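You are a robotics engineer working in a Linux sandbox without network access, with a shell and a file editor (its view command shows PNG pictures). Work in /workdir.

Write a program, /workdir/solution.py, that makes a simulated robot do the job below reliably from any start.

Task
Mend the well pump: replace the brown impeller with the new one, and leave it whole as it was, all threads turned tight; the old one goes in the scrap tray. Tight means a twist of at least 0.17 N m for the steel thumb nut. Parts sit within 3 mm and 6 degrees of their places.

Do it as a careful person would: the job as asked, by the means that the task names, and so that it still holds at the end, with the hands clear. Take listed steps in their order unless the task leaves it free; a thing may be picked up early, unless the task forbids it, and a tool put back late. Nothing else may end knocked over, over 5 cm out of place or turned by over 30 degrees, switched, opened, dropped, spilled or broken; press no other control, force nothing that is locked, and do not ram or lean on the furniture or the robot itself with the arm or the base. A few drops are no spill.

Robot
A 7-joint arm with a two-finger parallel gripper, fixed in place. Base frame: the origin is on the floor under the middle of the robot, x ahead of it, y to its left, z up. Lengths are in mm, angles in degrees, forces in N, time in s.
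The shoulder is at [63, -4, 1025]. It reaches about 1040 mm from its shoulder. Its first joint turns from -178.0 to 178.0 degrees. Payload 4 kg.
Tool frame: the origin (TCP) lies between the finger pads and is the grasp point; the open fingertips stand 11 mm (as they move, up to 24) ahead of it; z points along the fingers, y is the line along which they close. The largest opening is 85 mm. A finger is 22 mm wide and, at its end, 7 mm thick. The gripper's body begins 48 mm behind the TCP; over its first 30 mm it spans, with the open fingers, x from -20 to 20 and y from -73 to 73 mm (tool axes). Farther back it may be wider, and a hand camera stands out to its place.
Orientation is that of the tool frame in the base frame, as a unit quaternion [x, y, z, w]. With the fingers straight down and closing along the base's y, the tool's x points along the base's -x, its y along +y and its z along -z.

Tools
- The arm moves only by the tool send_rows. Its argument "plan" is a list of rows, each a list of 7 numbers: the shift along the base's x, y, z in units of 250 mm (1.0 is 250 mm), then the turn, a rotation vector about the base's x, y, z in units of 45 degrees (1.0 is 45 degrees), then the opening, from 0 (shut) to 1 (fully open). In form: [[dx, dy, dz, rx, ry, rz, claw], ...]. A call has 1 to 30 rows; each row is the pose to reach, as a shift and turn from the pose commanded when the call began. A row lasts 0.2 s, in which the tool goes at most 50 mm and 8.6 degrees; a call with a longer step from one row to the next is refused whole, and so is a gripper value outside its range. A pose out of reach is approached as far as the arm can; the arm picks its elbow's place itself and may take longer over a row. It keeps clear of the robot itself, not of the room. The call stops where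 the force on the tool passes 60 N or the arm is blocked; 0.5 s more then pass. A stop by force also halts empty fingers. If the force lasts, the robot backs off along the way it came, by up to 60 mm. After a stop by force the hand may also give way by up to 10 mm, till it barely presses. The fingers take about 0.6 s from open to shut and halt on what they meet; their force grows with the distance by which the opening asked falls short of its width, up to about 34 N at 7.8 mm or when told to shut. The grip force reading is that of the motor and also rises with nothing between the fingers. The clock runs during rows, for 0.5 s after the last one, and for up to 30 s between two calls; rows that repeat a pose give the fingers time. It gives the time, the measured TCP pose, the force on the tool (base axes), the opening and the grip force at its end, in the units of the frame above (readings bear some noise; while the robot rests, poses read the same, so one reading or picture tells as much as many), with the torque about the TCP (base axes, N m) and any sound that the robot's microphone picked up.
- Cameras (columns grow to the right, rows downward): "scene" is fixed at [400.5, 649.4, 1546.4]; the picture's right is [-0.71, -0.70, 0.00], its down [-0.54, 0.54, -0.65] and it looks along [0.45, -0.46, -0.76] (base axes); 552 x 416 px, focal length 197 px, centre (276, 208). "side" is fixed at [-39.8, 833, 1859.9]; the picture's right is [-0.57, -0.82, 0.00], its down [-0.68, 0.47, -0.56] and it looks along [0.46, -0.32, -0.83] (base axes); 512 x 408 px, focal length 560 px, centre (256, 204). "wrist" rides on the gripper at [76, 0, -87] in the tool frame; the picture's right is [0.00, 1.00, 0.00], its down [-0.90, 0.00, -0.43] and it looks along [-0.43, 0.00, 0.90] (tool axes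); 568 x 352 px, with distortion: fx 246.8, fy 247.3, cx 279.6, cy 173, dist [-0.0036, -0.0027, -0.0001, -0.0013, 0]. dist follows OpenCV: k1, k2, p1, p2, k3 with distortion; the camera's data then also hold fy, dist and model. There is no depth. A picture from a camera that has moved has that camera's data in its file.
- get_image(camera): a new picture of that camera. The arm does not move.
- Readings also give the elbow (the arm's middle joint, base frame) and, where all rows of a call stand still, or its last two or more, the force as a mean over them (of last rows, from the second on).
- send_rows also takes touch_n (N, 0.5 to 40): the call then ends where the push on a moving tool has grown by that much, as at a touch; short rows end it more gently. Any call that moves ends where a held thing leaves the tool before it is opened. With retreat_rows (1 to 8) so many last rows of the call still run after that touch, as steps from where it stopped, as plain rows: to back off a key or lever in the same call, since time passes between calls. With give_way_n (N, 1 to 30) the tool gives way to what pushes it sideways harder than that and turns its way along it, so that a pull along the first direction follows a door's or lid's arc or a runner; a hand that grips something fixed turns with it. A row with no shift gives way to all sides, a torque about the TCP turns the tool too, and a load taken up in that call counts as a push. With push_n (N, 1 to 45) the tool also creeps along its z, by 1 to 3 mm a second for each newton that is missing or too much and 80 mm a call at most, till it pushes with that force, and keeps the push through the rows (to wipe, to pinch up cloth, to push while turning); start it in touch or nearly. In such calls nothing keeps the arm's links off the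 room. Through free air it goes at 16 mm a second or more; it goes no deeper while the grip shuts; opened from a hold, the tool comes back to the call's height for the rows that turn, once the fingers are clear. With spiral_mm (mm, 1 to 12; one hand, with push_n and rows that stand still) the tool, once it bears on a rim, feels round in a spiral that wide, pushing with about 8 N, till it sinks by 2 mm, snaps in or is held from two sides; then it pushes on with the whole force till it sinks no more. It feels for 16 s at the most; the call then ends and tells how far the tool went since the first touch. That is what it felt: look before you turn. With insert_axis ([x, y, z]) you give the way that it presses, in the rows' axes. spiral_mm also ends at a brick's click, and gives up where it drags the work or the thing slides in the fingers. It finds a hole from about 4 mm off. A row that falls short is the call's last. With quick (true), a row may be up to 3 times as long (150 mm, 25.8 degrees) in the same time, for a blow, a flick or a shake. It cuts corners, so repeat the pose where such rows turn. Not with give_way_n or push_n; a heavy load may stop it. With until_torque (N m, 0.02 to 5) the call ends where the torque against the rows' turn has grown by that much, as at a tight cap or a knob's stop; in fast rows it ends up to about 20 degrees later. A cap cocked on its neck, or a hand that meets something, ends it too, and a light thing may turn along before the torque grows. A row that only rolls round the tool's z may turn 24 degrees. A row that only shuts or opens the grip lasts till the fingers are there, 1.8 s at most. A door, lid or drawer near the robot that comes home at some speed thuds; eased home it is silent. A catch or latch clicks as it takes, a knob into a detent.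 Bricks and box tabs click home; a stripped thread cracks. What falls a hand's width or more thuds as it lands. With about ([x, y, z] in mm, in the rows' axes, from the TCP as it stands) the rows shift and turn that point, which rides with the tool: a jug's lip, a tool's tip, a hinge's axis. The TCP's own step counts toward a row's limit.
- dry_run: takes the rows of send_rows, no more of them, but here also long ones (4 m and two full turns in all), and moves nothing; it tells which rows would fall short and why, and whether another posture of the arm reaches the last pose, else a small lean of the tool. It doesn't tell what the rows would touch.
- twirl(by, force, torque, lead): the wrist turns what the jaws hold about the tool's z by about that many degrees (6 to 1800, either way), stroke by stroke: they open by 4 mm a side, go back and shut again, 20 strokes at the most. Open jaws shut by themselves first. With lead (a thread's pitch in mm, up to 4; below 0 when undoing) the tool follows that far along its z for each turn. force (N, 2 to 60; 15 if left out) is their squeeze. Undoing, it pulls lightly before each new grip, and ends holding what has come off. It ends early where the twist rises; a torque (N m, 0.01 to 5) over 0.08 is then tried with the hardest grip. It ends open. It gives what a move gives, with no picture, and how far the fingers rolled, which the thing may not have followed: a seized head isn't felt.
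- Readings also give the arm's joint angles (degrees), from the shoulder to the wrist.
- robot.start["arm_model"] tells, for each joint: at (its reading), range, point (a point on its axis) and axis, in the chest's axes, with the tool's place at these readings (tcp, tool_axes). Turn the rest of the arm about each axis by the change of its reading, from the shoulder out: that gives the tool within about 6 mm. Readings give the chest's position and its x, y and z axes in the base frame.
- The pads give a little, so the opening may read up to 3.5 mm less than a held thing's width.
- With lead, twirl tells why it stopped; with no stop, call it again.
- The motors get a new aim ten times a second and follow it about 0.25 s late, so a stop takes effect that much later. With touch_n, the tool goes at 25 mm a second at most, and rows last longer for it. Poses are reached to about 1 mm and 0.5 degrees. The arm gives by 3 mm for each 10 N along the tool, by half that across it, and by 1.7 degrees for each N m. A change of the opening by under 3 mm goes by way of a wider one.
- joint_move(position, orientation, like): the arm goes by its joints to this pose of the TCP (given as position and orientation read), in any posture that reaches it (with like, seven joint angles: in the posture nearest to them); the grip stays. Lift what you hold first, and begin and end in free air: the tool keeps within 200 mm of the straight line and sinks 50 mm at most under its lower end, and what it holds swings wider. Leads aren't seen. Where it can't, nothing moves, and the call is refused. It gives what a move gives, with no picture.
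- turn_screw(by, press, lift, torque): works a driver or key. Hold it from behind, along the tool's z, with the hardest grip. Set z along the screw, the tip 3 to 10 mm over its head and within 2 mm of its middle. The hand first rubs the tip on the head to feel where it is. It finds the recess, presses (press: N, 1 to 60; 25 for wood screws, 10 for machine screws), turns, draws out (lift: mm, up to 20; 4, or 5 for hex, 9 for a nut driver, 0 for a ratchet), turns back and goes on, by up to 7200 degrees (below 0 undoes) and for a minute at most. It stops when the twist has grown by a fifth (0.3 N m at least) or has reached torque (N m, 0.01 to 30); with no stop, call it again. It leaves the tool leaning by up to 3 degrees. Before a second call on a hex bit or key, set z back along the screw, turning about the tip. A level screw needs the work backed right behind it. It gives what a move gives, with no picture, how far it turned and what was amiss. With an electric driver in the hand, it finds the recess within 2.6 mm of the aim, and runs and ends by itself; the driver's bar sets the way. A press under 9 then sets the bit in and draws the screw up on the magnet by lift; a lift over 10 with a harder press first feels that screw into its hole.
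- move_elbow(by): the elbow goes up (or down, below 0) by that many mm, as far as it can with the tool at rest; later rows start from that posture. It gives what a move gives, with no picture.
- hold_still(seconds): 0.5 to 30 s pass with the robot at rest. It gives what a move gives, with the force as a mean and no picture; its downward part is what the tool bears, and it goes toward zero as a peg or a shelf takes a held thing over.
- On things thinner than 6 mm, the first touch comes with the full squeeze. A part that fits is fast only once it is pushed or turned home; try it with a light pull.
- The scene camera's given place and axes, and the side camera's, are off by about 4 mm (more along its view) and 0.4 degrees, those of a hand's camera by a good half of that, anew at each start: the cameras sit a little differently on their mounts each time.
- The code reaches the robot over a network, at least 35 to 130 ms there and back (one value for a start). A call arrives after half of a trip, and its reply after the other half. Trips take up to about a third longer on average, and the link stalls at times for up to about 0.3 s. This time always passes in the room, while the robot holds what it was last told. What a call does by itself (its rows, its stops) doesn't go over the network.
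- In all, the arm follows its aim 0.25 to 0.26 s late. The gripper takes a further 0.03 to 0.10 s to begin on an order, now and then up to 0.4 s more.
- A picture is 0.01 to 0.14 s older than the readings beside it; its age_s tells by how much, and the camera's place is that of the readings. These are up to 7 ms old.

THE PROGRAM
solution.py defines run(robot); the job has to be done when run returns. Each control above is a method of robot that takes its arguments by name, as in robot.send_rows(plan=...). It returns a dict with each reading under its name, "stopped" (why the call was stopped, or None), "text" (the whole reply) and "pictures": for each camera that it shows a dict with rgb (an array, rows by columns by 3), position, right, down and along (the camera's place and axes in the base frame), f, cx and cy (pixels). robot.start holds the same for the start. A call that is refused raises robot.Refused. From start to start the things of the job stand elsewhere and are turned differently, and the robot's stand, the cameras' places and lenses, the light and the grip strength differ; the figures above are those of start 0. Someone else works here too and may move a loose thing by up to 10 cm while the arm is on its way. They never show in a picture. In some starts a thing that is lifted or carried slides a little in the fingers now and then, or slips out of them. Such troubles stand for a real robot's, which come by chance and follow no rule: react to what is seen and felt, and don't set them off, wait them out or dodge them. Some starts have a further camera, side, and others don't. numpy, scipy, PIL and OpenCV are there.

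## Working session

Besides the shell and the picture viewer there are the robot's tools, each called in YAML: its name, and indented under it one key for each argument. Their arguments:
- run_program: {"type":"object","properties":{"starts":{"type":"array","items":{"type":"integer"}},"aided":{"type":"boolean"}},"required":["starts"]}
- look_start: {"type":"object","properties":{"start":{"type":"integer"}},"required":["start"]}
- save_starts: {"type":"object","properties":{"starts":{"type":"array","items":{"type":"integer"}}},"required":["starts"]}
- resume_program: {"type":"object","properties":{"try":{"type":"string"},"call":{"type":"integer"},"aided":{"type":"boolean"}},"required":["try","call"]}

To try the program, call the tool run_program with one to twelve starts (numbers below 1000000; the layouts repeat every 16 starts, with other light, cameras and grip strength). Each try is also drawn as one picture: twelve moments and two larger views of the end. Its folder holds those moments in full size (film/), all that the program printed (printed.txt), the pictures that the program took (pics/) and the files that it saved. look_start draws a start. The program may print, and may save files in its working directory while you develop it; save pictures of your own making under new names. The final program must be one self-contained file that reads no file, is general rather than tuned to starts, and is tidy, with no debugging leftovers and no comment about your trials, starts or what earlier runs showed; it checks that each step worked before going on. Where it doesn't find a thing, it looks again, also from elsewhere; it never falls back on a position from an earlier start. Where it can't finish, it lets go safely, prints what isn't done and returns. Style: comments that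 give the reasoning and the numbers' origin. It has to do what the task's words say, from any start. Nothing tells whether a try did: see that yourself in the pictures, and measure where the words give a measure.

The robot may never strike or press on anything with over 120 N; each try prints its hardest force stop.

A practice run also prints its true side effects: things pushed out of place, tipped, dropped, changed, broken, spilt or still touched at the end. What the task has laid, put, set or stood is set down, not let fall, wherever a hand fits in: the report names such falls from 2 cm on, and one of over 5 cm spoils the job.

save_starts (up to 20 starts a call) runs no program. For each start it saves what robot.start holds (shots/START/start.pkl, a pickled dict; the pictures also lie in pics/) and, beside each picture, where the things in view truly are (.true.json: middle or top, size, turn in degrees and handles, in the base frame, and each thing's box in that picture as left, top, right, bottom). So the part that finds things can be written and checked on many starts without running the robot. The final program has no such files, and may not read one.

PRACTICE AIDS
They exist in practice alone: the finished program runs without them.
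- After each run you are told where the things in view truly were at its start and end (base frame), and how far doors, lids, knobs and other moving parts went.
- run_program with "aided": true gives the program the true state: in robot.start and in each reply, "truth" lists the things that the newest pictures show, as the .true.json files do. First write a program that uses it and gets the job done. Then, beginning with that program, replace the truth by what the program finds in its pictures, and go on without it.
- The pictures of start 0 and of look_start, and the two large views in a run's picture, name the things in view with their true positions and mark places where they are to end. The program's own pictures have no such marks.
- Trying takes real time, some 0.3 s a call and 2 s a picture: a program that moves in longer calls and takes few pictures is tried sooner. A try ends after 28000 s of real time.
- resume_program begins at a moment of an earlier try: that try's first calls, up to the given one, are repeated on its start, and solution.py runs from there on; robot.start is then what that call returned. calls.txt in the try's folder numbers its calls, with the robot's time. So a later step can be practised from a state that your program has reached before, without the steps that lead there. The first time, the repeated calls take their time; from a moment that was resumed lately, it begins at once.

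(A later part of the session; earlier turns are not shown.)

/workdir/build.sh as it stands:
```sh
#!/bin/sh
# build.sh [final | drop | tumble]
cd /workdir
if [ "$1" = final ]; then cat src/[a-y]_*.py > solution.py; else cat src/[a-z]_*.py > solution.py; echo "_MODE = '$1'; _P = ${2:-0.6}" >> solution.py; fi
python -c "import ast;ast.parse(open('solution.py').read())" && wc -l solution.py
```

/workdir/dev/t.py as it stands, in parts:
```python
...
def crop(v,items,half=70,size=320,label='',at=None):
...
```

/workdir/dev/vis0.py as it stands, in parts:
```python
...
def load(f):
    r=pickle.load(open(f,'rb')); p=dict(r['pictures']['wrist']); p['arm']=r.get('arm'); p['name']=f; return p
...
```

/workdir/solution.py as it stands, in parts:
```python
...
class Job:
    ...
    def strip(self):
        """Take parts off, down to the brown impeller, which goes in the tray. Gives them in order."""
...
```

View /workdir/runs/053_start14013/film.png

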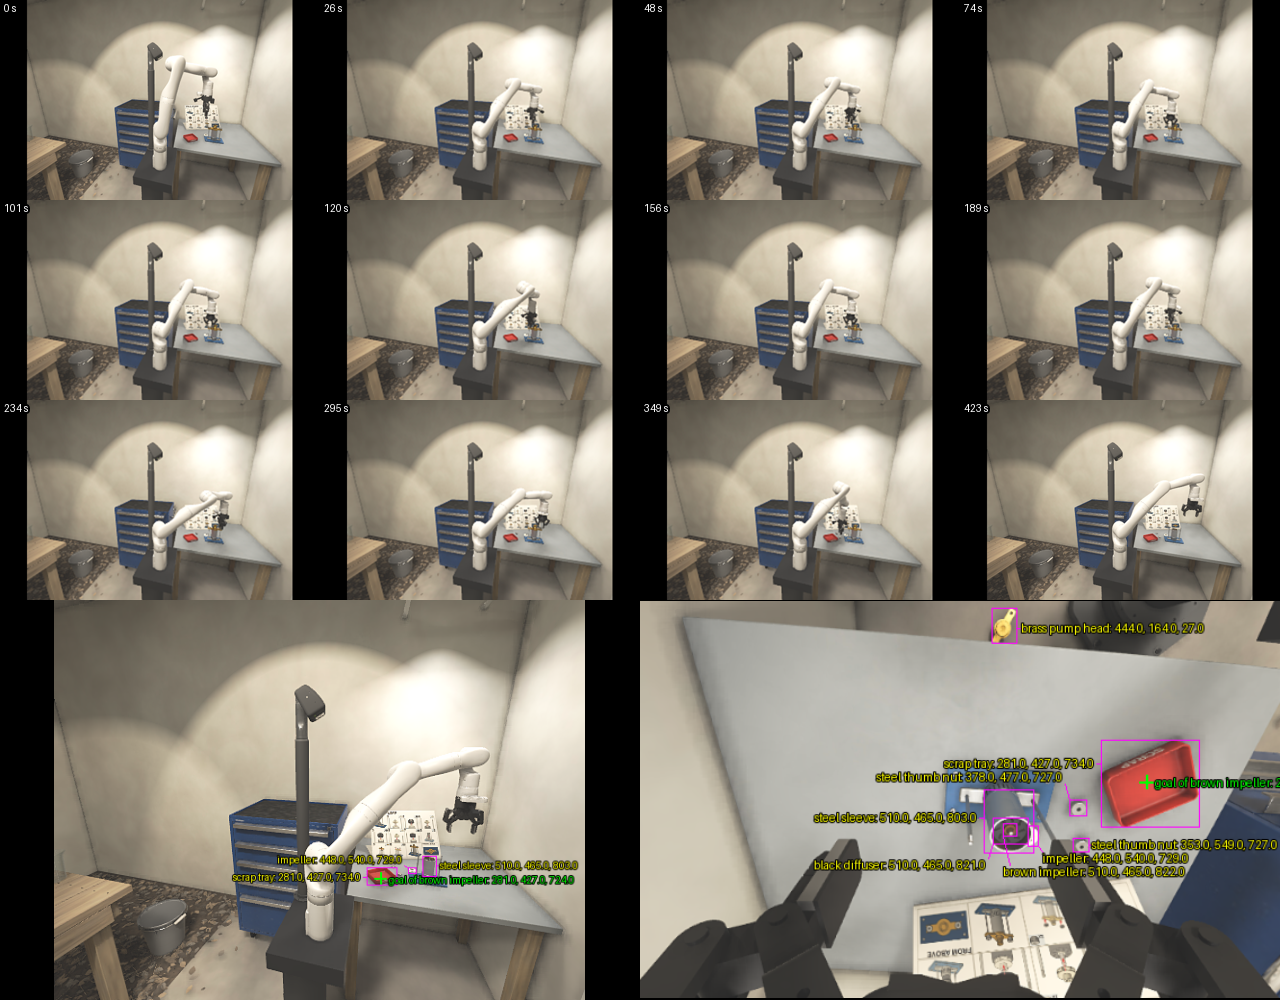

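```bash
cd /workdir && n=$(grep -n "SEEK diffuser" runs/053_start14005/log.txt | head -1 | cut -d: -f1); tail -n +$n runs/053_start14005/log.txt | grep -E "SEEK|any_grip|grip>fingers.*op 4|parking|in_hand|set_down>move|let_go>fingers|left the tool|!!|\|" | grep -v "can: row 1$" | cut -c1-190 | head -64
```

```text
  == SEEK diffuser pump-rel [71.63 88.04  8.9 ] tilt 180 ('err', array([ 0.21,  0.27, -0.1 ]), 'true tilt', 180)
  == any_grip (diffuser) -> (P([365.4  512.78 744.85] yaw -75.0 tilt 150.0), 46) [2s] 
#208 fetch>grip>fingers t472 [365.5, 513.8, 744.7] y-254.8 l30.0 F [-0.3, -0.2, -0.2] Tz -0.02 op 44.5  
  == parking (diffuser) -> P([488.23 351.12 751.56] yaw -37.2 tilt 120.0) [4s] 
  == in_hand (diffuser) -> P([-4.17  0.   10.15] yaw 103.2 tilt 30.0) was P([-4.17  0.   10.15] yaw 103.2 tilt 30.0)  
  == parking (diffuser) -> P([475.81 374.53 751.56] yaw -34.5 tilt 120.0) [3s] 
#218 fetch>park>set_down>move t503 [476.1, 375.3, 750.5] y-214.6 l59.7 F [-0.3, -0.3, 0.6] Tz 0.03 op 44.5 {'touch_n': 4} stopped in row 12: the force on the tool changed by as much as was a
#219 fetch>park>set_down>let_go>fingers t504 [476.1, 375.3, 750.5] y-214.6 l59.7 F [-0.3, -0.3, -0.9] Tz 0.01 op 58.3  
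  == SEEK diffuser pump-rel [-125.75  110.61   22.7 ] tilt 90 ('err', array([ 1.11,  0.42, -0.9 ]), 'true tilt', 90)
  == any_grip (diffuser) -> (P([487.62 366.52 750.2 ] yaw 145.1 tilt 180.0), 46) [5s] 
#248 fetch>grip>fingers t563 [486.8, 367.1, 750.1] y-34.7 l0.0 F [-0.1, 0.3, 0.3] Tz -0.03 op 44.5  
  == parking (diffuser) -> P([320.99 546.07 750.11] yaw 49.5 tilt 180.0)  
  == in_hand (diffuser) -> P([8.4 0.  7.2] yaw 151.2 tilt 90.0) was P([8.4 0.  7.2] yaw 0.0 tilt 90.0)  
  == parking (diffuser) -> P([320.28 546.01 750.11] yaw 139.5 tilt 180.0)  
#255 fetch>park>set_down>move t580 [320.0, 546.8, 749.9] y-40.9 l0.3 F [-0.7, -0.4, -0.2] Tz 0.03 op 44.5 {'touch_n': 4} stopped in row 11: the force on the tool changed by as much as was as
#256 fetch>park>set_down>let_go>fingers t581 [319.5, 547.4, 749.8] y-40.9 l0.3 F [-0.1, -0.2, 0.0] Tz 0.01 op 58.3  
  == SEEK diffuser pump-rel [118.84 104.86  22.7 ] tilt 90 ('err', array([ 0.55, -0.08,  0.1 ]), 'true tilt', 90)
  == any_grip (diffuser) -> (P([314.39 546.31 757.28] yaw 138.9 tilt 160.0), 46) [3s] 
  == any_grip (diffuser) -> (P([327.41 535.22 749.19] yaw -40.5 tilt 150.0), 46)  
#299 fetch>grip>fingers t667 [325.8, 536.9, 749.7] y-221.1 l29.9 F [0.1, 0.3, -0.3] Tz -0.01 op 45.4  
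  == parking (diffuser) -> P([254.29 541.87 740.53] yaw 145.9 tilt 119.9)  
#300 fetch>park>travel>rise>move t672 [327.2, 534.6, 920.4] y-221.1 l29.8 F [0.5, 0.8, -1.1] Tz 0.0 op 0.0  stopped in row 12: the held thing left the tool
    | heard: thud
  == SEEK diffuser pump-rel [ 84.67 101.64   8.9 ] tilt 180 ('err', array([ 0.04,  0.73, -0.1 ]), 'true tilt', 180)
  == any_grip (diffuser) -> (P([346.42 512.17 744.85] yaw -75.0 tilt 150.0), 46)  
#330 fetch>grip>fingers t734 [347.0, 513.0, 744.5] y-254.9 l29.9 F [-0.2, -1.0, 0.7] Tz 0.0 op 44.3  
  == parking (diffuser) -> P([296.89 536.34 752.2 ] yaw 142.6 tilt 120.0) [5s] 
  == in_hand (diffuser) -> P([-4.82  0.   10.28] yaw 103.2 tilt 29.9) was P([-4.82  0.   10.28] yaw 103.2 tilt 29.9)  
  == parking (diffuser) -> P([445.91 355.51 752.2 ] yaw -64.0 tilt 120.0) [5s] 
#342 fetch>park>set_down>move t777 [445.8, 355.0, 750.9] y-244.0 l60.1 F [-0.5, -0.5, 2.1] Tz -0.01 op 44.3 {'touch_n': 4} stopped in row 12: the force on the tool changed by as much as was 
#343 fetch>park>set_down>let_go>fingers t779 [445.8, 355.0, 750.8] y-244.0 l60.1 F [0.3, 0.2, 0.4] Tz -0.02 op 58.3  
  == SEEK diffuser pump-rel [-117.29  156.65   22.7 ] tilt 90 ('err', array([0.57, 0.11, 0.1 ]), 'true tilt', 90)
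  == any_grip (diffuser) -> (P([443.74 340.44 760.31] yaw 113.3 tilt 162.0), 46) [8s] 
#372 fetch>grip>fingers t844 [443.2, 341.2, 760.3] y-63.7 l18.1 F [0.6, -0.1, 0.2] Tz -0.01 op 46.2  
  == parking (diffuser) -> P([317.91 548.04 761.09] yaw 139.5 tilt 170.0)  
  == in_hand (diffuser) -> P([ 8.35  0.   16.98] yaw -57.3 tilt 80.0) was P([ 8.35  0.   16.98] yaw -57.3 tilt 80.0)  
  == parking (diffuser) -> P([317.91 548.04 761.09] yaw 139.5 tilt 170.0)  
#379 fetch>park>set_down>move t861 [317.5, 548.0, 760.7] y-40.5 l9.8 F [-0.5, -0.2, 1.0] Tz -0.02 op 46.2 {'touch_n': 4} stopped in row 11: the force on the tool changed by as much as was as
#380 fetch>park>set_down>let_go>fingers t862 [317.5, 547.9, 760.6] y-40.4 l9.8 F [-0.2, 0.2, -0.3] Tz -0.03 op 60.8  
  == SEEK diffuser pump-rel [118.72 107.77  22.7 ] tilt 90 ('err', array([0.52, 0.07, 0.1 ]), 'true tilt', 90)
  == any_grip (diffuser) -> (P([312.45 544.46 757.28] yaw 139.1 tilt 160.0), 46) [3s] 
  == any_grip (diffuser) -> (P([325.12 532.99 749.19] yaw -40.4 tilt 150.0), 46)  
#423 fetch>grip>fingers t947 [324.1, 534.7, 750.0] y-220.6 l30.3 F [0.8, -0.1, 0.1] Tz 0.01 op 44.3  
  == parking (diffuser) -> P([242.62 541.82 741.15] yaw 147.1 tilt 120.3)  
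#426 fetch>park>travel>fly>move t958 [274.9, 540.5, 920.2] y-105.7 l0.2 F [-0.4, 0.4, 1.3] Tz 0.03 op 0.1  stopped in row 16: the held thing left the tool
    | heard: thud, thud
  == SEEK diffuser pump-rel [-226.65  209.49   20.31] tilt 81 ('err', array([-13.76, 308.68,  44.49]), 'true tilt', 0)
  == any_grip (diffuser) -> None  
  == SEEK diffuser pump-rel [-195.49 -221.14   28.96] tilt 88 ('err', array([-292.2 ,  -18.74,   53.84]), 'true tilt', 0)
  == any_grip (diffuser) -> None  
```

```bash
cd /workdir && n=$(grep -n "SEEK nut pump-rel .217" runs/053_start14015/log.txt | head -1 | cut -d: -f1); tail -n +$((n-30)) runs/053_start14015/log.txt | grep -E "SEEK|any_grip|== grip|grip>fingers|parking|in_hand|set_down>move|let_go>fingers|left the tool|!!|\||== check|== lying|PUSH|stopped" | grep -v "can: row 1$" | cut -c1-190 | head -45
```

```text
    | heard: thud
  == check (nut) -> (0.01, P([575.75 285.43 720.11] yaw -16.2 tilt 0.0))  take_stock
  == check (nut) -> (0.01, P([574.84 287.61 720.11] yaw -16.2 tilt 0.0))  take_stock
  == check (nut) -> (0.01, P([573.71 284.41 720.11] yaw -16.2 tilt 0.0))  take_stock
  == lying (nut) -> (0.56, P([316.8 245.6 731.4] yaw 149.7 tilt 90.0))  
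  == SEEK nut pump-rel [217.15 119.28  11.3 ] tilt 90 ('err', array([-0.16,  0.91,  0.6 ]), 'true tilt', 90)
  == check (nut) -> (0.04, P([569.64 292.66 720.11] yaw -16.2 tilt 0.0))  take_stock
  == check (nut) -> (0.58, P([316.96 245.99 731.4 ] yaw 152.7 tilt 90.0))  confirm
  == any_grip (nut) -> (P([304.4  252.09 746.4 ] yaw 154.1 tilt 170.0), 23.50)  
  == check (nut) -> (0.71, P([317.02 245.85 731.4 ] yaw 154.8 tilt 90.0))  confirm
#651 fetch>grip>fingers t1287 [311.5, 249.2, 791.2] y-26.1 l10.2 F [0.8, -1.1, 0.3] Tz 0.02 op 37.7  
#655 fetch>grip>fingers t1292 [304.7, 252.3, 746.0] y-28.1 l10.0 F [-0.5, -0.7, 0.2] Tz 0.02 op 23.8  
  == grip (nut) -> True  
  == parking (nut) -> P([481.99 368.1  745.29] yaw 146.8 tilt 120.0) [9s] 
  == in_hand (nut) -> P([-16.23   0.    11.96] yaw 179.2 tilt 80.0) was P([-16.23   0.    11.96] yaw 179.2 tilt 80.0)  
  == parking (nut) -> P([481.99 368.1  745.29] yaw 146.8 tilt 120.0) [9s] 
#664 fetch>park>set_down>move t1334 [483.1, 368.4, 744.3] y-33.2 l59.8 F [-0.6, 0.4, 1.7] Tz -0.04 op 23.8 {'touch_n': 4} stopped in row 12: the force on the tool changed by as much as was a
#665 fetch>park>set_down>let_go>fingers t1335 [483.0, 368.4, 744.3] y-33.2 l59.8 F [-0.3, -0.1, -0.3] Tz 0.0 op 38.6  
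  == check (nut) -> (0.02, P([569.69 291.52 720.11] yaw -16.2 tilt 0.0))  take_stock
  == lying (nut) -> (0.00, None)  
  == lying (nut) -> (0.51, P([659.82 401.43 731.4 ] yaw 146.3 tilt 90.0))  
  == SEEK nut pump-rel [  85.   -235.22   11.3 ] tilt 90 ('err', array([-0.23, -0.43,  0.6 ]), 'true tilt', 90)
  == check (nut) -> (0.40, P([659.58 400.08 731.4 ] yaw 135.0 tilt 90.0))  confirm
  == any_grip (nut) -> None  
  == PUSH nut [654.12 405.21 731.4 ] from [648.53 403.81 766.67] by [-30.   -51.96   0.  ]
#704 fetch>nudge>move t1431 [648.4, 404.1, 767.0] y-225.0 l19.7 F [-0.4, -0.2, 0.5] Tz -0.01 op 0.2 {'touch_n': 4} stopped in row 7: the force on the tool changed by as much as was asked
  == lying (nut) -> (0.30, P([649.86 405.73 720.1 ] yaw 0.0 tilt 0.0))  
  == lying (nut) -> (0.00, None)  
  == lying (nut) -> (0.00, None)  
  == lying (nut) -> (0.00, None)  
  == SEEK nut pump-rel [  87.59 -231.63    7.5 ] tilt 0 ('err', array([ 2.14, -2.73,  4.4 ]), 'true tilt', 90)
  == check (nut) -> (0.31, P([649.92 405.27 720.1 ] yaw 0.0 tilt 0.0))  take_stock
  == check (nut) -> (0.31, P([649.92 405.27 720.1 ] yaw 0.0 tilt 0.0))  confirm
  == any_grip (nut) -> (P([646.37 399.13 749.67] yaw -120.0 tilt 170.0), 23.50)  
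  == check (nut) -> (0.28, P([653.91 402.5  720.1 ] yaw 0.0 tilt 0.0))  take_stock
  == check (nut) -> (0.28, P([653.91 402.5  720.1 ] yaw 0.0 tilt 0.0))  confirm
  == lying (nut) -> (0.30, P([645.33 409.03 725.45] yaw -47.0 tilt 42.0))  
  == lying (nut) -> (0.00, None)  
  == lying (nut) -> (0.00, None)  
  == lying (nut) -> (0.00, None)  
  == lying (nut) -> (0.00, None)  
  !! seek (nut) Failed('the nut is not to be seen')
```

```bash
cd /workdir && ./build.sh final && awk 'length>120 {print FNR}' solution.py; cp solution.py dev/final_v10.py; cp -r src dev/src_v10; grep -n -i "truth\|pickle\|open(\|debug\|trial\|_MODE" solution.py
```

```text
2017 solution.py
575:        model = start['arm_model']
```

run_program:
  starts: [15012,15013,15014,15015,15016,15017,15018,15019,15020,15021,15022,15023]

```text
start 15012: the program ran to its end; ended at 951 s after 531 calls; force stops 0; side effects: none; picture: runs/054_start15012/film.png
truly, at the start (base frame, mm): impeller middle [169.0, 481.0, 729.0], turned -48.0 degrees; steel sleeve middle [442.0, 428.0, 803.0], turned -45.0 degrees; brass pump head middle [442.0, 428.0, 859.0], turned -45.0 degrees; steel thumb nut middle [405.0, 465.0, 860.0], turned -45.0 degrees; steel thumb nut middle [479.0, 391.0, 860.0], turned -45.0 degrees; scrap tray top [316.0, 546.0, 724.0], turned -89.0 degrees; scrap tray middle [316.0, 546.0, 734.0], turned -89.0 degrees
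truly, at the end (base frame, mm): impeller middle [442.0, 428.0, 822.0], turned -165.0 degrees; steel sleeve middle [441.0, 428.0, 803.0], turned -41.0 degrees; brass pump head middle [442.0, 428.0, 859.0], turned -45.0 degrees; steel thumb nut middle [405.0, 465.0, 860.0], turned -167.0 degrees; steel thumb nut middle [479.0, 391.0, 860.0], turned -129.0 degrees; brown impeller middle [315.0, 546.0, 733.0], turned 20.0 degrees; scrap tray top [316.0, 546.0, 724.0], turned -89.0 degrees; scrap tray middle [316.0, 546.0, 734.0], turned -89.0 degrees; pump leaflet middle [574.0, 688.0, 853.0], turned -28.0 degrees
The nuts bear a twist of 0.35 and 0.33 N m.
The pump is mended.

start 15013: the program ran to its end; ended at 1021 s after 558 calls; force stops 0; side effects: none; picture: runs/054_start15013/film.png
truly, at the start (base frame, mm): impeller middle [373.0, 468.0, 729.0], turned 169.0 degrees; steel sleeve middle [477.0, 534.0, 803.0], turned -45.0 degrees; brass pump head middle [477.0, 534.0, 859.0], turned -45.0 degrees; steel thumb nut middle [441.0, 571.0, 860.0], turned -45.0 degrees; steel thumb nut middle [514.0, 497.0, 860.0], turned -45.0 degrees; scrap tray top [334.0, 678.0, 724.0], turned 38.0 degrees
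truly, at the end (base frame, mm): impeller middle [477.0, 534.0, 822.0], turned -165.0 degrees; steel sleeve middle [477.0, 534.0, 803.0], turned 127.0 degrees; brass pump head middle [477.0, 534.0, 859.0], turned -45.0 degrees; steel thumb nut middle [441.0, 571.0, 860.0], turned 146.0 degrees; steel thumb nut middle [514.0, 497.0, 860.0], turned 20.0 degrees; brown impeller middle [333.0, 677.0, 733.0], turned -38.0 degrees; scrap tray top [334.0, 678.0, 724.0], turned 38.0 degrees; scrap tray middle [334.0, 678.0, 734.0], turned 38.0 degrees; pump leaflet middle [659.0, 749.0, 853.0], turned -64.0 degrees
The sleeve is neither in the fingers nor in its place; looking for it.
The nut is neither in the fingers nor in its place; looking for it.
The nuts bear a twist of 0.36 and 0.34 N m.
The pump is mended.

start 15014: the program ran to its end; ended at 975 s after 526 calls; force stops 0; side effects: none; picture: runs/054_start15014/film.png
truly, at the start (base frame, mm): impeller middle [295.0, 495.0, 729.0], turned -125.0 degrees; steel sleeve middle [477.0, 534.0, 803.0], turned -45.0 degrees; brass pump head middle [477.0, 534.0, 859.0], turned -45.0 degrees; steel thumb nut middle [441.0, 571.0, 860.0], turned -45.0 degrees; steel thumb nut middle [514.0, 497.0, 860.0], turned -45.0 degrees; scrap tray top [345.0, 668.0, 724.0], turned 75.0 degrees
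truly, at the end (base frame, mm): impeller middle [478.0, 534.0, 822.0], turned 135.0 degrees; steel sleeve middle [478.0, 534.0, 803.0], turned -44.0 degrees; brass pump head middle [477.0, 533.0, 859.0], turned -45.0 degrees; steel thumb nut middle [441.0, 571.0, 860.0], turned 174.0 degrees; steel thumb nut middle [514.0, 497.0, 860.0], turned -53.0 degrees; brown impeller middle [346.0, 666.0, 733.0], turned -8.0 degrees; scrap tray top [345.0, 668.0, 724.0], turned 75.0 degrees; scrap tray middle [345.0, 668.0, 734.0], turned 75.0 degrees; pump leaflet middle [591.0, 815.0, 853.0], turned -64.0 degrees
The nuts bear a twist of 0.33 and 0.34 N m.
The pump is mended.

start 15015: the program ran to its end; ended at 941 s after 519 calls; force stops 0; side effects: none; picture: runs/054_start15015/film.png
truly, at the start (base frame, mm): impeller middle [630.0, -322.0, 729.0], turned -147.0 degrees; steel sleeve middle [463.0, -406.0, 803.0], turned -135.0 degrees; brass pump head middle [463.0, -406.0, 859.0], turned -135.0 degrees; steel thumb nut middle [500.0, -370.0, 860.0], turned -135.0 degrees; steel thumb nut middle [427.0, -443.0, 860.0], turned -135.0 degrees; scrap tray top [564.0, -149.0, 724.0], turned -110.0 degrees
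truly, at the end (base frame, mm): impeller middle [463.0, -407.0, 822.0], turned 167.0 degrees; steel sleeve middle [463.0, -407.0, 803.0], turned -135.0 degrees; brass pump head middle [464.0, -406.0, 859.0], turned -135.0 degrees; steel thumb nut middle [500.0, -370.0, 860.0], turned 153.0 degrees; steel thumb nut middle [427.0, -443.0, 860.0], turned 111.0 degrees; brown impeller middle [562.0, -149.0, 733.0], turned -62.0 degrees; scrap tray top [564.0, -149.0, 724.0], turned -110.0 degrees; scrap tray middle [564.0, -149.0, 734.0], turned -110.0 degrees
The nuts bear a twist of 0.35 and 0.39 N m.
The pump is mended.

start 15016: the program ran to its end; ended at 972 s after 547 calls; force stops 0; side effects: none; picture: runs/054_start15016/film.png
truly, at the start (base frame, mm): impeller middle [399.0, 433.0, 729.0], turned 165.0 degrees; steel sleeve middle [477.0, 463.0, 803.0], turned -45.0 degrees; brass pump head middle [477.0, 463.0, 859.0], turned -45.0 degrees; steel thumb nut middle [441.0, 500.0, 860.0], turned -45.0 degrees; steel thumb nut middle [514.0, 426.0, 860.0], turned -45.0 degrees; scrap tray top [319.0, 555.0, 724.0], turned 56.0 degrees; scrap tray middle [319.0, 555.0, 734.0], turned 56.0 degrees
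truly, at the end (base frame, mm): impeller middle [477.0, 463.0, 822.0], turned 75.0 degrees; steel sleeve middle [477.0, 464.0, 803.0], turned -43.0 degrees; brass pump head middle [477.0, 464.0, 859.0], turned -45.0 degrees; steel thumb nut middle [441.0, 500.0, 860.0], turned 9.0 degrees; steel thumb nut middle [514.0, 426.0, 860.0], turned 147.0 degrees; brown impeller middle [318.0, 553.0, 733.0], turned -10.0 degrees; scrap tray top [319.0, 555.0, 724.0], turned 56.0 degrees; scrap tray middle [319.0, 555.0, 734.0], turned 56.0 degrees; pump leaflet middle [714.0, 670.0, 853.0], turned -57.0 degrees
The nuts bear a twist of 0.35 and 0.39 N m.
The pump is mended.

start 15017: the program ran to its end; ended at 1330 s after 626 calls; force stops 0; side effects: none; picture: runs/054_start15017/film.png
truly, at the start (base frame, mm): impeller middle [365.0, 473.0, 729.0], turned -96.0 degrees; steel sleeve middle [477.0, 534.0, 803.0], turned -45.0 degrees; brass pump head middle [477.0, 534.0, 859.0], turned -45.0 degrees; steel thumb nut middle [441.0, 571.0, 860.0], turned -45.0 degrees; steel thumb nut middle [514.0, 497.0, 860.0], turned -45.0 degrees; scrap tray top [273.0, 642.0, 724.0], turned -173.0 degrees
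truly, at the end (base frame, mm): impeller middle [477.0, 534.0, 822.0], turned -105.0 degrees; steel sleeve middle [478.0, 534.0, 803.0], turned -45.0 degrees; brass pump head middle [478.0, 534.0, 859.0], turned 135.0 degrees; steel thumb nut middle [441.0, 571.0, 860.0], turned 80.0 degrees; steel thumb nut middle [514.0, 497.0, 860.0], turned -21.0 degrees; brown impeller middle [274.0, 641.0, 733.0], turned -33.0 degrees; scrap tray top [273.0, 642.0, 724.0], turned -173.0 degrees; scrap tray middle [273.0, 642.0, 734.0], turned -173.0 degrees
The head is neither in the fingers nor in its place; looking for it.
The nuts bear a twist of 0.34 and 0.37 N m.
The pump is mended.

start 15018: the program ran to its end; ended at 972 s after 534 calls; force stops 0; side effects: none; picture: runs/054_start15018/film.png
truly, at the start (base frame, mm): impeller middle [342.0, 435.0, 729.0], turned 63.0 degrees; steel sleeve middle [442.0, 498.0, 803.0], turned -45.0 degrees; brass pump head middle [442.0, 498.0, 859.0], turned -45.0 degrees; steel thumb nut middle [405.0, 535.0, 860.0], turned -45.0 degrees; steel thumb nut middle [479.0, 462.0, 860.0], turned -45.0 degrees; scrap tray top [214.0, 678.0, 724.0], turned -59.0 degrees
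truly, at the end (base frame, mm): impeller middle [442.0, 498.0, 822.0], turned 76.0 degrees; steel sleeve middle [442.0, 498.0, 803.0], turned -44.0 degrees; brass pump head middle [443.0, 498.0, 859.0], turned -45.0 degrees; steel thumb nut middle [405.0, 535.0, 860.0], turned 123.0 degrees; steel thumb nut middle [479.0, 462.0, 860.0], turned -45.0 degrees; brown impeller middle [217.0, 677.0, 733.0], turned -88.0 degrees; scrap tray top [214.0, 678.0, 724.0], turned -59.0 degrees; scrap tray middle [214.0, 678.0, 734.0], turned -59.0 degrees; pump leaflet middle [552.0, 769.0, 853.0], turned -54.0 degrees
The nuts bear a twist of 0.36 and 0.40 N m.
The pump is mended.

start 15019: the program ran to its end; ended at 975 s after 539 calls; force stops 0; side effects: none; picture: runs/054_start15019/film.png
truly, at the start (base frame, mm): impeller middle [214.0, 637.0, 729.0], turned -17.0 degrees; steel sleeve middle [477.0, 534.0, 803.0], turned -45.0 degrees; brass pump head middle [477.0, 534.0, 859.0], turned -45.0 degrees; steel thumb nut middle [441.0, 571.0, 860.0], turned -45.0 degrees; steel thumb nut middle [514.0, 497.0, 860.0], turned -45.0 degrees; scrap tray top [341.0, 694.0, 724.0], turned -33.0 degrees
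truly, at the end (base frame, mm): impeller middle [477.0, 534.0, 822.0], turned 135.0 degrees; steel sleeve middle [477.0, 534.0, 803.0], turned -45.0 degrees; brass pump head middle [477.0, 534.0, 859.0], turned -45.0 degrees; steel thumb nut middle [441.0, 571.0, 860.0], turned -175.0 degrees; steel thumb nut middle [514.0, 497.0, 860.0], turned -47.0 degrees; brown impeller middle [342.0, 693.0, 733.0], turned -67.0 degrees; scrap tray top [341.0, 694.0, 724.0], turned -33.0 degrees; scrap tray middle [341.0, 694.0, 734.0], turned -33.0 degrees; pump leaflet middle [599.0, 774.0, 853.0], turned -26.0 degrees
The nuts bear a twist of 0.36 and 0.40 N m.
The pump is mended.

start 15020: the program ran to its end; ended at 1073 s after 605 calls; force stops 0; side effects: none; picture: runs/054_start15020/film.png
truly, at the start (base frame, mm): impeller middle [689.0, -9.0, 729.0], turned 98.0 degrees; steel sleeve middle [615.0, -60.0, 803.0], turned -90.0 degrees; brass pump head middle [615.0, -60.0, 859.0], turned -90.0 degrees; steel thumb nut middle [615.0, -8.0, 860.0], turned -90.0 degrees; steel thumb nut middle [615.0, -112.0, 860.0], turned -90.0 degrees; scrap tray top [529.0, 160.0, 724.0], turned -38.0 degrees
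truly, at the end (base frame, mm): impeller middle [615.0, -60.0, 822.0], turned 29.0 degrees; steel sleeve middle [615.0, -60.0, 803.0], turned -91.0 degrees; brass pump head middle [615.0, -60.0, 859.0], turned -90.0 degrees; steel thumb nut middle [615.0, -8.0, 860.0], turned -111.0 degrees; steel thumb nut middle [615.0, -112.0, 860.0], turned 88.0 degrees; brown impeller middle [530.0, 160.0, 733.0], turned 4.0 degrees; scrap tray top [529.0, 160.0, 724.0], turned -38.0 degrees; scrap tray middle [529.0, 160.0, 734.0], turned -38.0 degrees; pump leaflet middle [864.0, -108.0, 853.0], turned -96.0 degrees
The new impeller is neither in the fingers nor in its place; looking for it.
The nuts bear a twist of 0.40 and 0.33 N m.
The pump is mended.

start 15021: the program ran to its end; ended at 1294 s after 674 calls; force stops 0; side effects: none; picture: runs/054_start15021/film.png
truly, at the start (base frame, mm): impeller middle [448.0, 540.0, 729.0], turned 75.0 degrees; steel sleeve middle [510.0, 465.0, 803.0], turned 0.0 degrees; brass pump head middle [510.0, 465.0, 859.0], turned 0.0 degrees; steel thumb nut middle [458.0, 465.0, 860.0], turned 0.0 degrees; steel thumb nut middle [562.0, 465.0, 860.0], turned 0.0 degrees; scrap tray top [281.0, 427.0, 724.0], turned 33.0 degrees
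truly, at the end (base frame, mm): impeller middle [510.0, 465.0, 822.0], turned 0.0 degrees; steel sleeve middle [510.0, 465.0, 803.0], turned -4.0 degrees; brass pump head middle [510.0, 465.0, 859.0], turned 0.0 degrees; steel thumb nut middle [458.0, 465.0, 860.0], turned 9.0 degrees; steel thumb nut middle [562.0, 465.0, 860.0], turned -133.0 degrees; brown impeller middle [280.0, 425.0, 733.0], turned 77.0 degrees; scrap tray top [281.0, 427.0, 724.0], turned 33.0 degrees; scrap tray middle [281.0, 427.0, 734.0], turned 33.0 degrees; pump leaflet middle [418.0, 764.0, 853.0], turned 14.0 degrees
The nut is neither in the fingers nor in its place; looking for it.
The nut is neither in the fingers nor in its place; looking for it.
The nuts bear a twist of 0.33 and 0.38 N m.
The pump is mended.

start 15022: the program ran to its end; ended at 1103 s after 607 calls; force stops 0; side effects: none; picture: runs/054_start15022/film.png
truly, at the start (base frame, mm): impeller middle [378.0, 398.0, 729.0], turned 162.0 degrees; steel sleeve middle [442.0, 428.0, 803.0], turned -45.0 degrees; brass pump head middle [442.0, 428.0, 859.0], turned -45.0 degrees; steel thumb nut middle [405.0, 464.0, 860.0], turned -45.0 degrees; steel thumb nut middle [479.0, 391.0, 860.0], turned -45.0 degrees; scrap tray top [261.0, 593.0, 724.0], turned -15.0 degrees
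truly, at the end (base frame, mm): impeller middle [442.0, 428.0, 822.0], turned 134.0 degrees; steel sleeve middle [442.0, 428.0, 803.0], turned -45.0 degrees; brass pump head middle [442.0, 427.0, 859.0], turned -45.0 degrees; steel thumb nut middle [405.0, 464.0, 860.0], turned -77.0 degrees; steel thumb nut middle [479.0, 391.0, 860.0], turned 102.0 degrees; brown impeller middle [262.0, 593.0, 733.0], turned -63.0 degrees; scrap tray top [261.0, 593.0, 724.0], turned -15.0 degrees; scrap tray middle [261.0, 593.0, 734.0], turned -15.0 degrees
The nuts bear a twist of 0.40 and 0.34 N m.
The pump is mended.

start 15023: the program ran to its end; ended at 925 s after 534 calls; force stops 0; side effects: none; picture: runs/054_start15023/film.png
truly, at the start (base frame, mm): impeller middle [667.0, 315.0, 729.0], turned -18.0 degrees; steel sleeve middle [548.0, 180.0, 803.0], turned -45.0 degrees; brass pump head middle [548.0, 180.0, 859.0], turned -45.0 degrees; steel thumb nut middle [511.0, 217.0, 860.0], turned -45.0 degrees; steel thumb nut middle [585.0, 143.0, 860.0], turned -45.0 degrees; scrap tray top [403.0, 179.0, 724.0], turned -145.0 degrees; scrap tray middle [403.0, 179.0, 734.0], turned -145.0 degrees
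truly, at the end (base frame, mm): impeller middle [548.0, 180.0, 822.0], turned 76.0 degrees; steel sleeve middle [549.0, 181.0, 803.0], turned -46.0 degrees; brass pump head middle [549.0, 181.0, 859.0], turned -45.0 degrees; steel thumb nut middle [511.0, 217.0, 860.0], turned 176.0 degrees; steel thumb nut middle [585.0, 143.0, 860.0], turned 174.0 degrees; brown impeller middle [413.0, 185.0, 733.0], turned -78.0 degrees; scrap tray top [403.0, 179.0, 724.0], turned -145.0 degrees; scrap tray middle [403.0, 179.0, 734.0], turned -145.0 degrees
The nuts bear a twist of 0.35 and 0.34 N m.
The pump is mended.
```

```bash
cd /workdir && python - <<'EOF'
import json, glob, numpy as np
from PIL import Image, ImageDraw
out=Image.new('RGB',(4*380,2*380))
for row,(s,z) in enumerate(((15017,850),(15013,815))):
    P=np.array([477,534,z]); items=[]
    for f in sorted(glob.glob(f'runs/054_start{s}/pics/*_wrist.json')):
        d=json.load(open(f)); v=P-np.array(d['position']); dep=v@d['along']
        fx=d.get('f',d.get('fx')); u=d['cx']+fx*(v@d['right'])/dep; w=d['cy']+fx*(v@d['down'])/dep
        if 60<u<500 and 40<w<290 and 0<dep<330: items.append((f,u,w,fx*75/dep,dep))
    early=items[1:6]; late=items[-5:]
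    picks=[early[1],early[3],late[0],late[-2]]
    for k,(f,u,w,r,dep) in enumerate(picks):
        im=Image.open(f.replace('.json','.png')).convert('RGB').crop((int(u-r),int(w-r),int(u+r),int(w+r))).resize((380,380),Image.LANCZOS)
        ImageDraw.Draw(im).text((4,4),f"{s} {f.split('/')[-1][:3]} {'before' if k<2 else 'after'}",fill='yellow'); out.paste(im,(k*380,row*380))
out.save('/tmp/m.png')
EOF
```

```text
(no output)
```

View /tmp/m.png

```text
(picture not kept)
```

```bash
cd /workdir && cmp solution.py dev/final_v10.py && cmp solution.py runs/054_start15023/solution.py && echo same && python - <<'EOF'
import ast,re
s=open('solution.py').read(); t=ast.parse(s)
names=[n.name for n in ast.walk(t) if isinstance(n,(ast.FunctionDef,ast.ClassDef))]
names+=[x.id for n in t.body if isinstance(n,ast.Assign) for g in n.targets for x in ast.walk(g) if isinstance(x,ast.Name)]
names+=[(a.asname or a.name) for n in t.body if isinstance(n,(ast.Import,ast.ImportFrom)) for a in n.names]
print('unused:',[n for n in set(names) if len(re.findall(r'\b'+n+r'\b',s))<2])
print([l.strip() for l in s.split('\n') if 'print(' in l])
EOF
cat runs/054_*/printed.txt | sort | uniq -c | grep -v twist
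```

```text
same
unused: ['__call__', '__mul__']
["print(f'The {part.name} is neither in the fingers nor in its place; looking for it.')", "print('The nuts bear a twist of {:.2f} and {:.2f} N m.'.format(*twists))", 'print(f\'Stopped: {str(trouble) or "a part is not where it should be"}.\')', "print('Not done: ' + ', '.join(job.left) + '.' if job.left else 'The pump is mended.')"]
      1 The head is neither in the fingers nor in its place; looking for it.
      1 The new impeller is neither in the fingers nor in its place; looking for it.
      3 The nut is neither in the fingers nor in its place; looking for it.
     12 The pump is mended.
      1 The sleeve is neither in the fingers nor in its place; looking for it.
```

run_program:
  starts: [15024,15025,15026,15027]

```text
start 15024: the program ran to its end; ended at 1006 s after 536 calls; force stops 0; side effects: none; picture: runs/055_start15024/film.png
truly, at the start (base frame, mm): impeller middle [438.0, 350.0, 729.0], turned -15.0 degrees; steel sleeve middle [548.0, 463.0, 803.0], turned -45.0 degrees; brass pump head middle [548.0, 463.0, 859.0], turned -45.0 degrees; steel thumb nut middle [511.0, 500.0, 860.0], turned -45.0 degrees; steel thumb nut middle [585.0, 426.0, 860.0], turned -45.0 degrees; scrap tray top [426.0, 569.0, 724.0], turned -19.0 degrees; scrap tray middle [426.0, 569.0, 734.0], turned -19.0 degrees
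truly, at the end (base frame, mm): impeller middle [548.0, 463.0, 822.0], turned -165.0 degrees; steel sleeve middle [548.0, 464.0, 803.0], turned -46.0 degrees; brass pump head middle [548.0, 464.0, 859.0], turned -45.0 degrees; steel thumb nut middle [511.0, 500.0, 860.0], turned 160.0 degrees; steel thumb nut middle [585.0, 426.0, 860.0], turned 0.0 degrees; brown impeller middle [429.0, 568.0, 733.0], turned 12.0 degrees; scrap tray top [426.0, 569.0, 724.0], turned -19.0 degrees; scrap tray middle [426.0, 569.0, 734.0], turned -19.0 degrees; pump leaflet middle [809.0, 608.0, 853.0], turned -60.0 degrees
The nuts bear a twist of 0.41 and 0.39 N m.
The pump is mended.

start 15025: the program ran to its end; ended at 1067 s after 580 calls; force stops 0; side effects: none; picture: runs/055_start15025/film.png
truly, at the start (base frame, mm): impeller middle [471.0, 368.0, 729.0], turned 75.0 degrees; steel sleeve middle [513.0, 498.0, 803.0], turned -45.0 degrees; brass pump head middle [513.0, 498.0, 859.0], turned -45.0 degrees; steel thumb nut middle [476.0, 535.0, 860.0], turned -45.0 degrees; steel thumb nut middle [550.0, 462.0, 860.0], turned -45.0 degrees; scrap tray top [297.0, 550.0, 724.0], turned 112.0 degrees
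truly, at the end (base frame, mm): impeller middle [513.0, 498.0, 822.0], turned 15.0 degrees; steel sleeve middle [513.0, 498.0, 803.0], turned -45.0 degrees; brass pump head middle [513.0, 497.0, 859.0], turned -45.0 degrees; steel thumb nut middle [476.0, 535.0, 860.0], turned -179.0 degrees; steel thumb nut middle [550.0, 462.0, 860.0], turned -26.0 degrees; brown impeller middle [299.0, 547.0, 733.0], turned 21.0 degrees; scrap tray top [297.0, 550.0, 724.0], turned 112.0 degrees; scrap tray middle [297.0, 550.0, 734.0], turned 112.0 degrees; pump leaflet middle [598.0, 655.0, 853.0], turned -40.0 degrees
The nut is neither in the fingers nor in its place; looking for it.
The nuts bear a twist of 0.33 and 0.36 N m.
The pump is mended.

start 15026: the program ran to its end; ended at 1129 s after 616 calls; force stops 0; side effects: none; picture: runs/055_start15026/film.png
truly, at the start (base frame, mm): impeller middle [306.0, 384.0, 729.0], turned -161.0 degrees; steel sleeve middle [407.0, 392.0, 803.0], turned -45.0 degrees; brass pump head middle [407.0, 392.0, 859.0], turned -45.0 degrees; steel thumb nut middle [370.0, 429.0, 860.0], turned -45.0 degrees; steel thumb nut middle [443.0, 356.0, 860.0], turned -45.0 degrees; scrap tray top [255.0, 563.0, 724.0], turned 114.0 degrees
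truly, at the end (base frame, mm): impeller middle [407.0, 393.0, 822.0], turned 135.0 degrees; steel sleeve middle [407.0, 393.0, 803.0], turned -45.0 degrees; brass pump head middle [406.0, 392.0, 859.0], turned -45.0 degrees; steel thumb nut middle [370.0, 429.0, 860.0], turned 8.0 degrees; steel thumb nut middle [443.0, 356.0, 860.0], turned 127.0 degrees; brown impeller middle [255.0, 564.0, 733.0], turned 26.0 degrees; scrap tray top [255.0, 563.0, 724.0], turned 114.0 degrees; scrap tray middle [255.0, 563.0, 734.0], turned 114.0 degrees; pump leaflet middle [601.0, 608.0, 853.0], turned -49.0 degrees
The diffuser is neither in the fingers nor in its place; looking for it.
The head is neither in the fingers nor in its place; looking for it.
The head is neither in the fingers nor in its place; looking for it.
The nuts bear a twist of 0.34 and 0.33 N m.
The pump is mended.

start 15027: the program ran to its end; ended at 988 s after 554 calls; force stops 0; side effects: none; picture: runs/055_start15027/film.png
truly, at the start (base frame, mm): impeller middle [464.0, 454.0, 729.0], turned -151.0 degrees; steel sleeve middle [371.0, 428.0, 803.0], turned -45.0 degrees; brass pump head middle [371.0, 428.0, 859.0], turned -45.0 degrees; steel thumb nut middle [335.0, 464.0, 860.0], turned -45.0 degrees; steel thumb nut middle [408.0, 391.0, 860.0], turned -45.0 degrees; scrap tray top [227.0, 559.0, 724.0], turned 55.0 degrees
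truly, at the end (base frame, mm): impeller middle [372.0, 428.0, 822.0], turned -46.0 degrees; steel sleeve middle [371.0, 427.0, 803.0], turned -41.0 degrees; brass pump head middle [372.0, 428.0, 859.0], turned -45.0 degrees; steel thumb nut middle [335.0, 464.0, 860.0], turned -85.0 degrees; steel thumb nut middle [408.0, 391.0, 860.0], turned -69.0 degrees; brown impeller middle [227.0, 559.0, 733.0], turned -32.0 degrees; scrap tray top [227.0, 559.0, 724.0], turned 55.0 degrees; scrap tray middle [227.0, 559.0, 734.0], turned 55.0 degrees; pump leaflet middle [461.0, 711.0, 853.0], turned -57.0 degrees
The nuts bear a twist of 0.36 and 0.37 N m.
The pump is mended.
```

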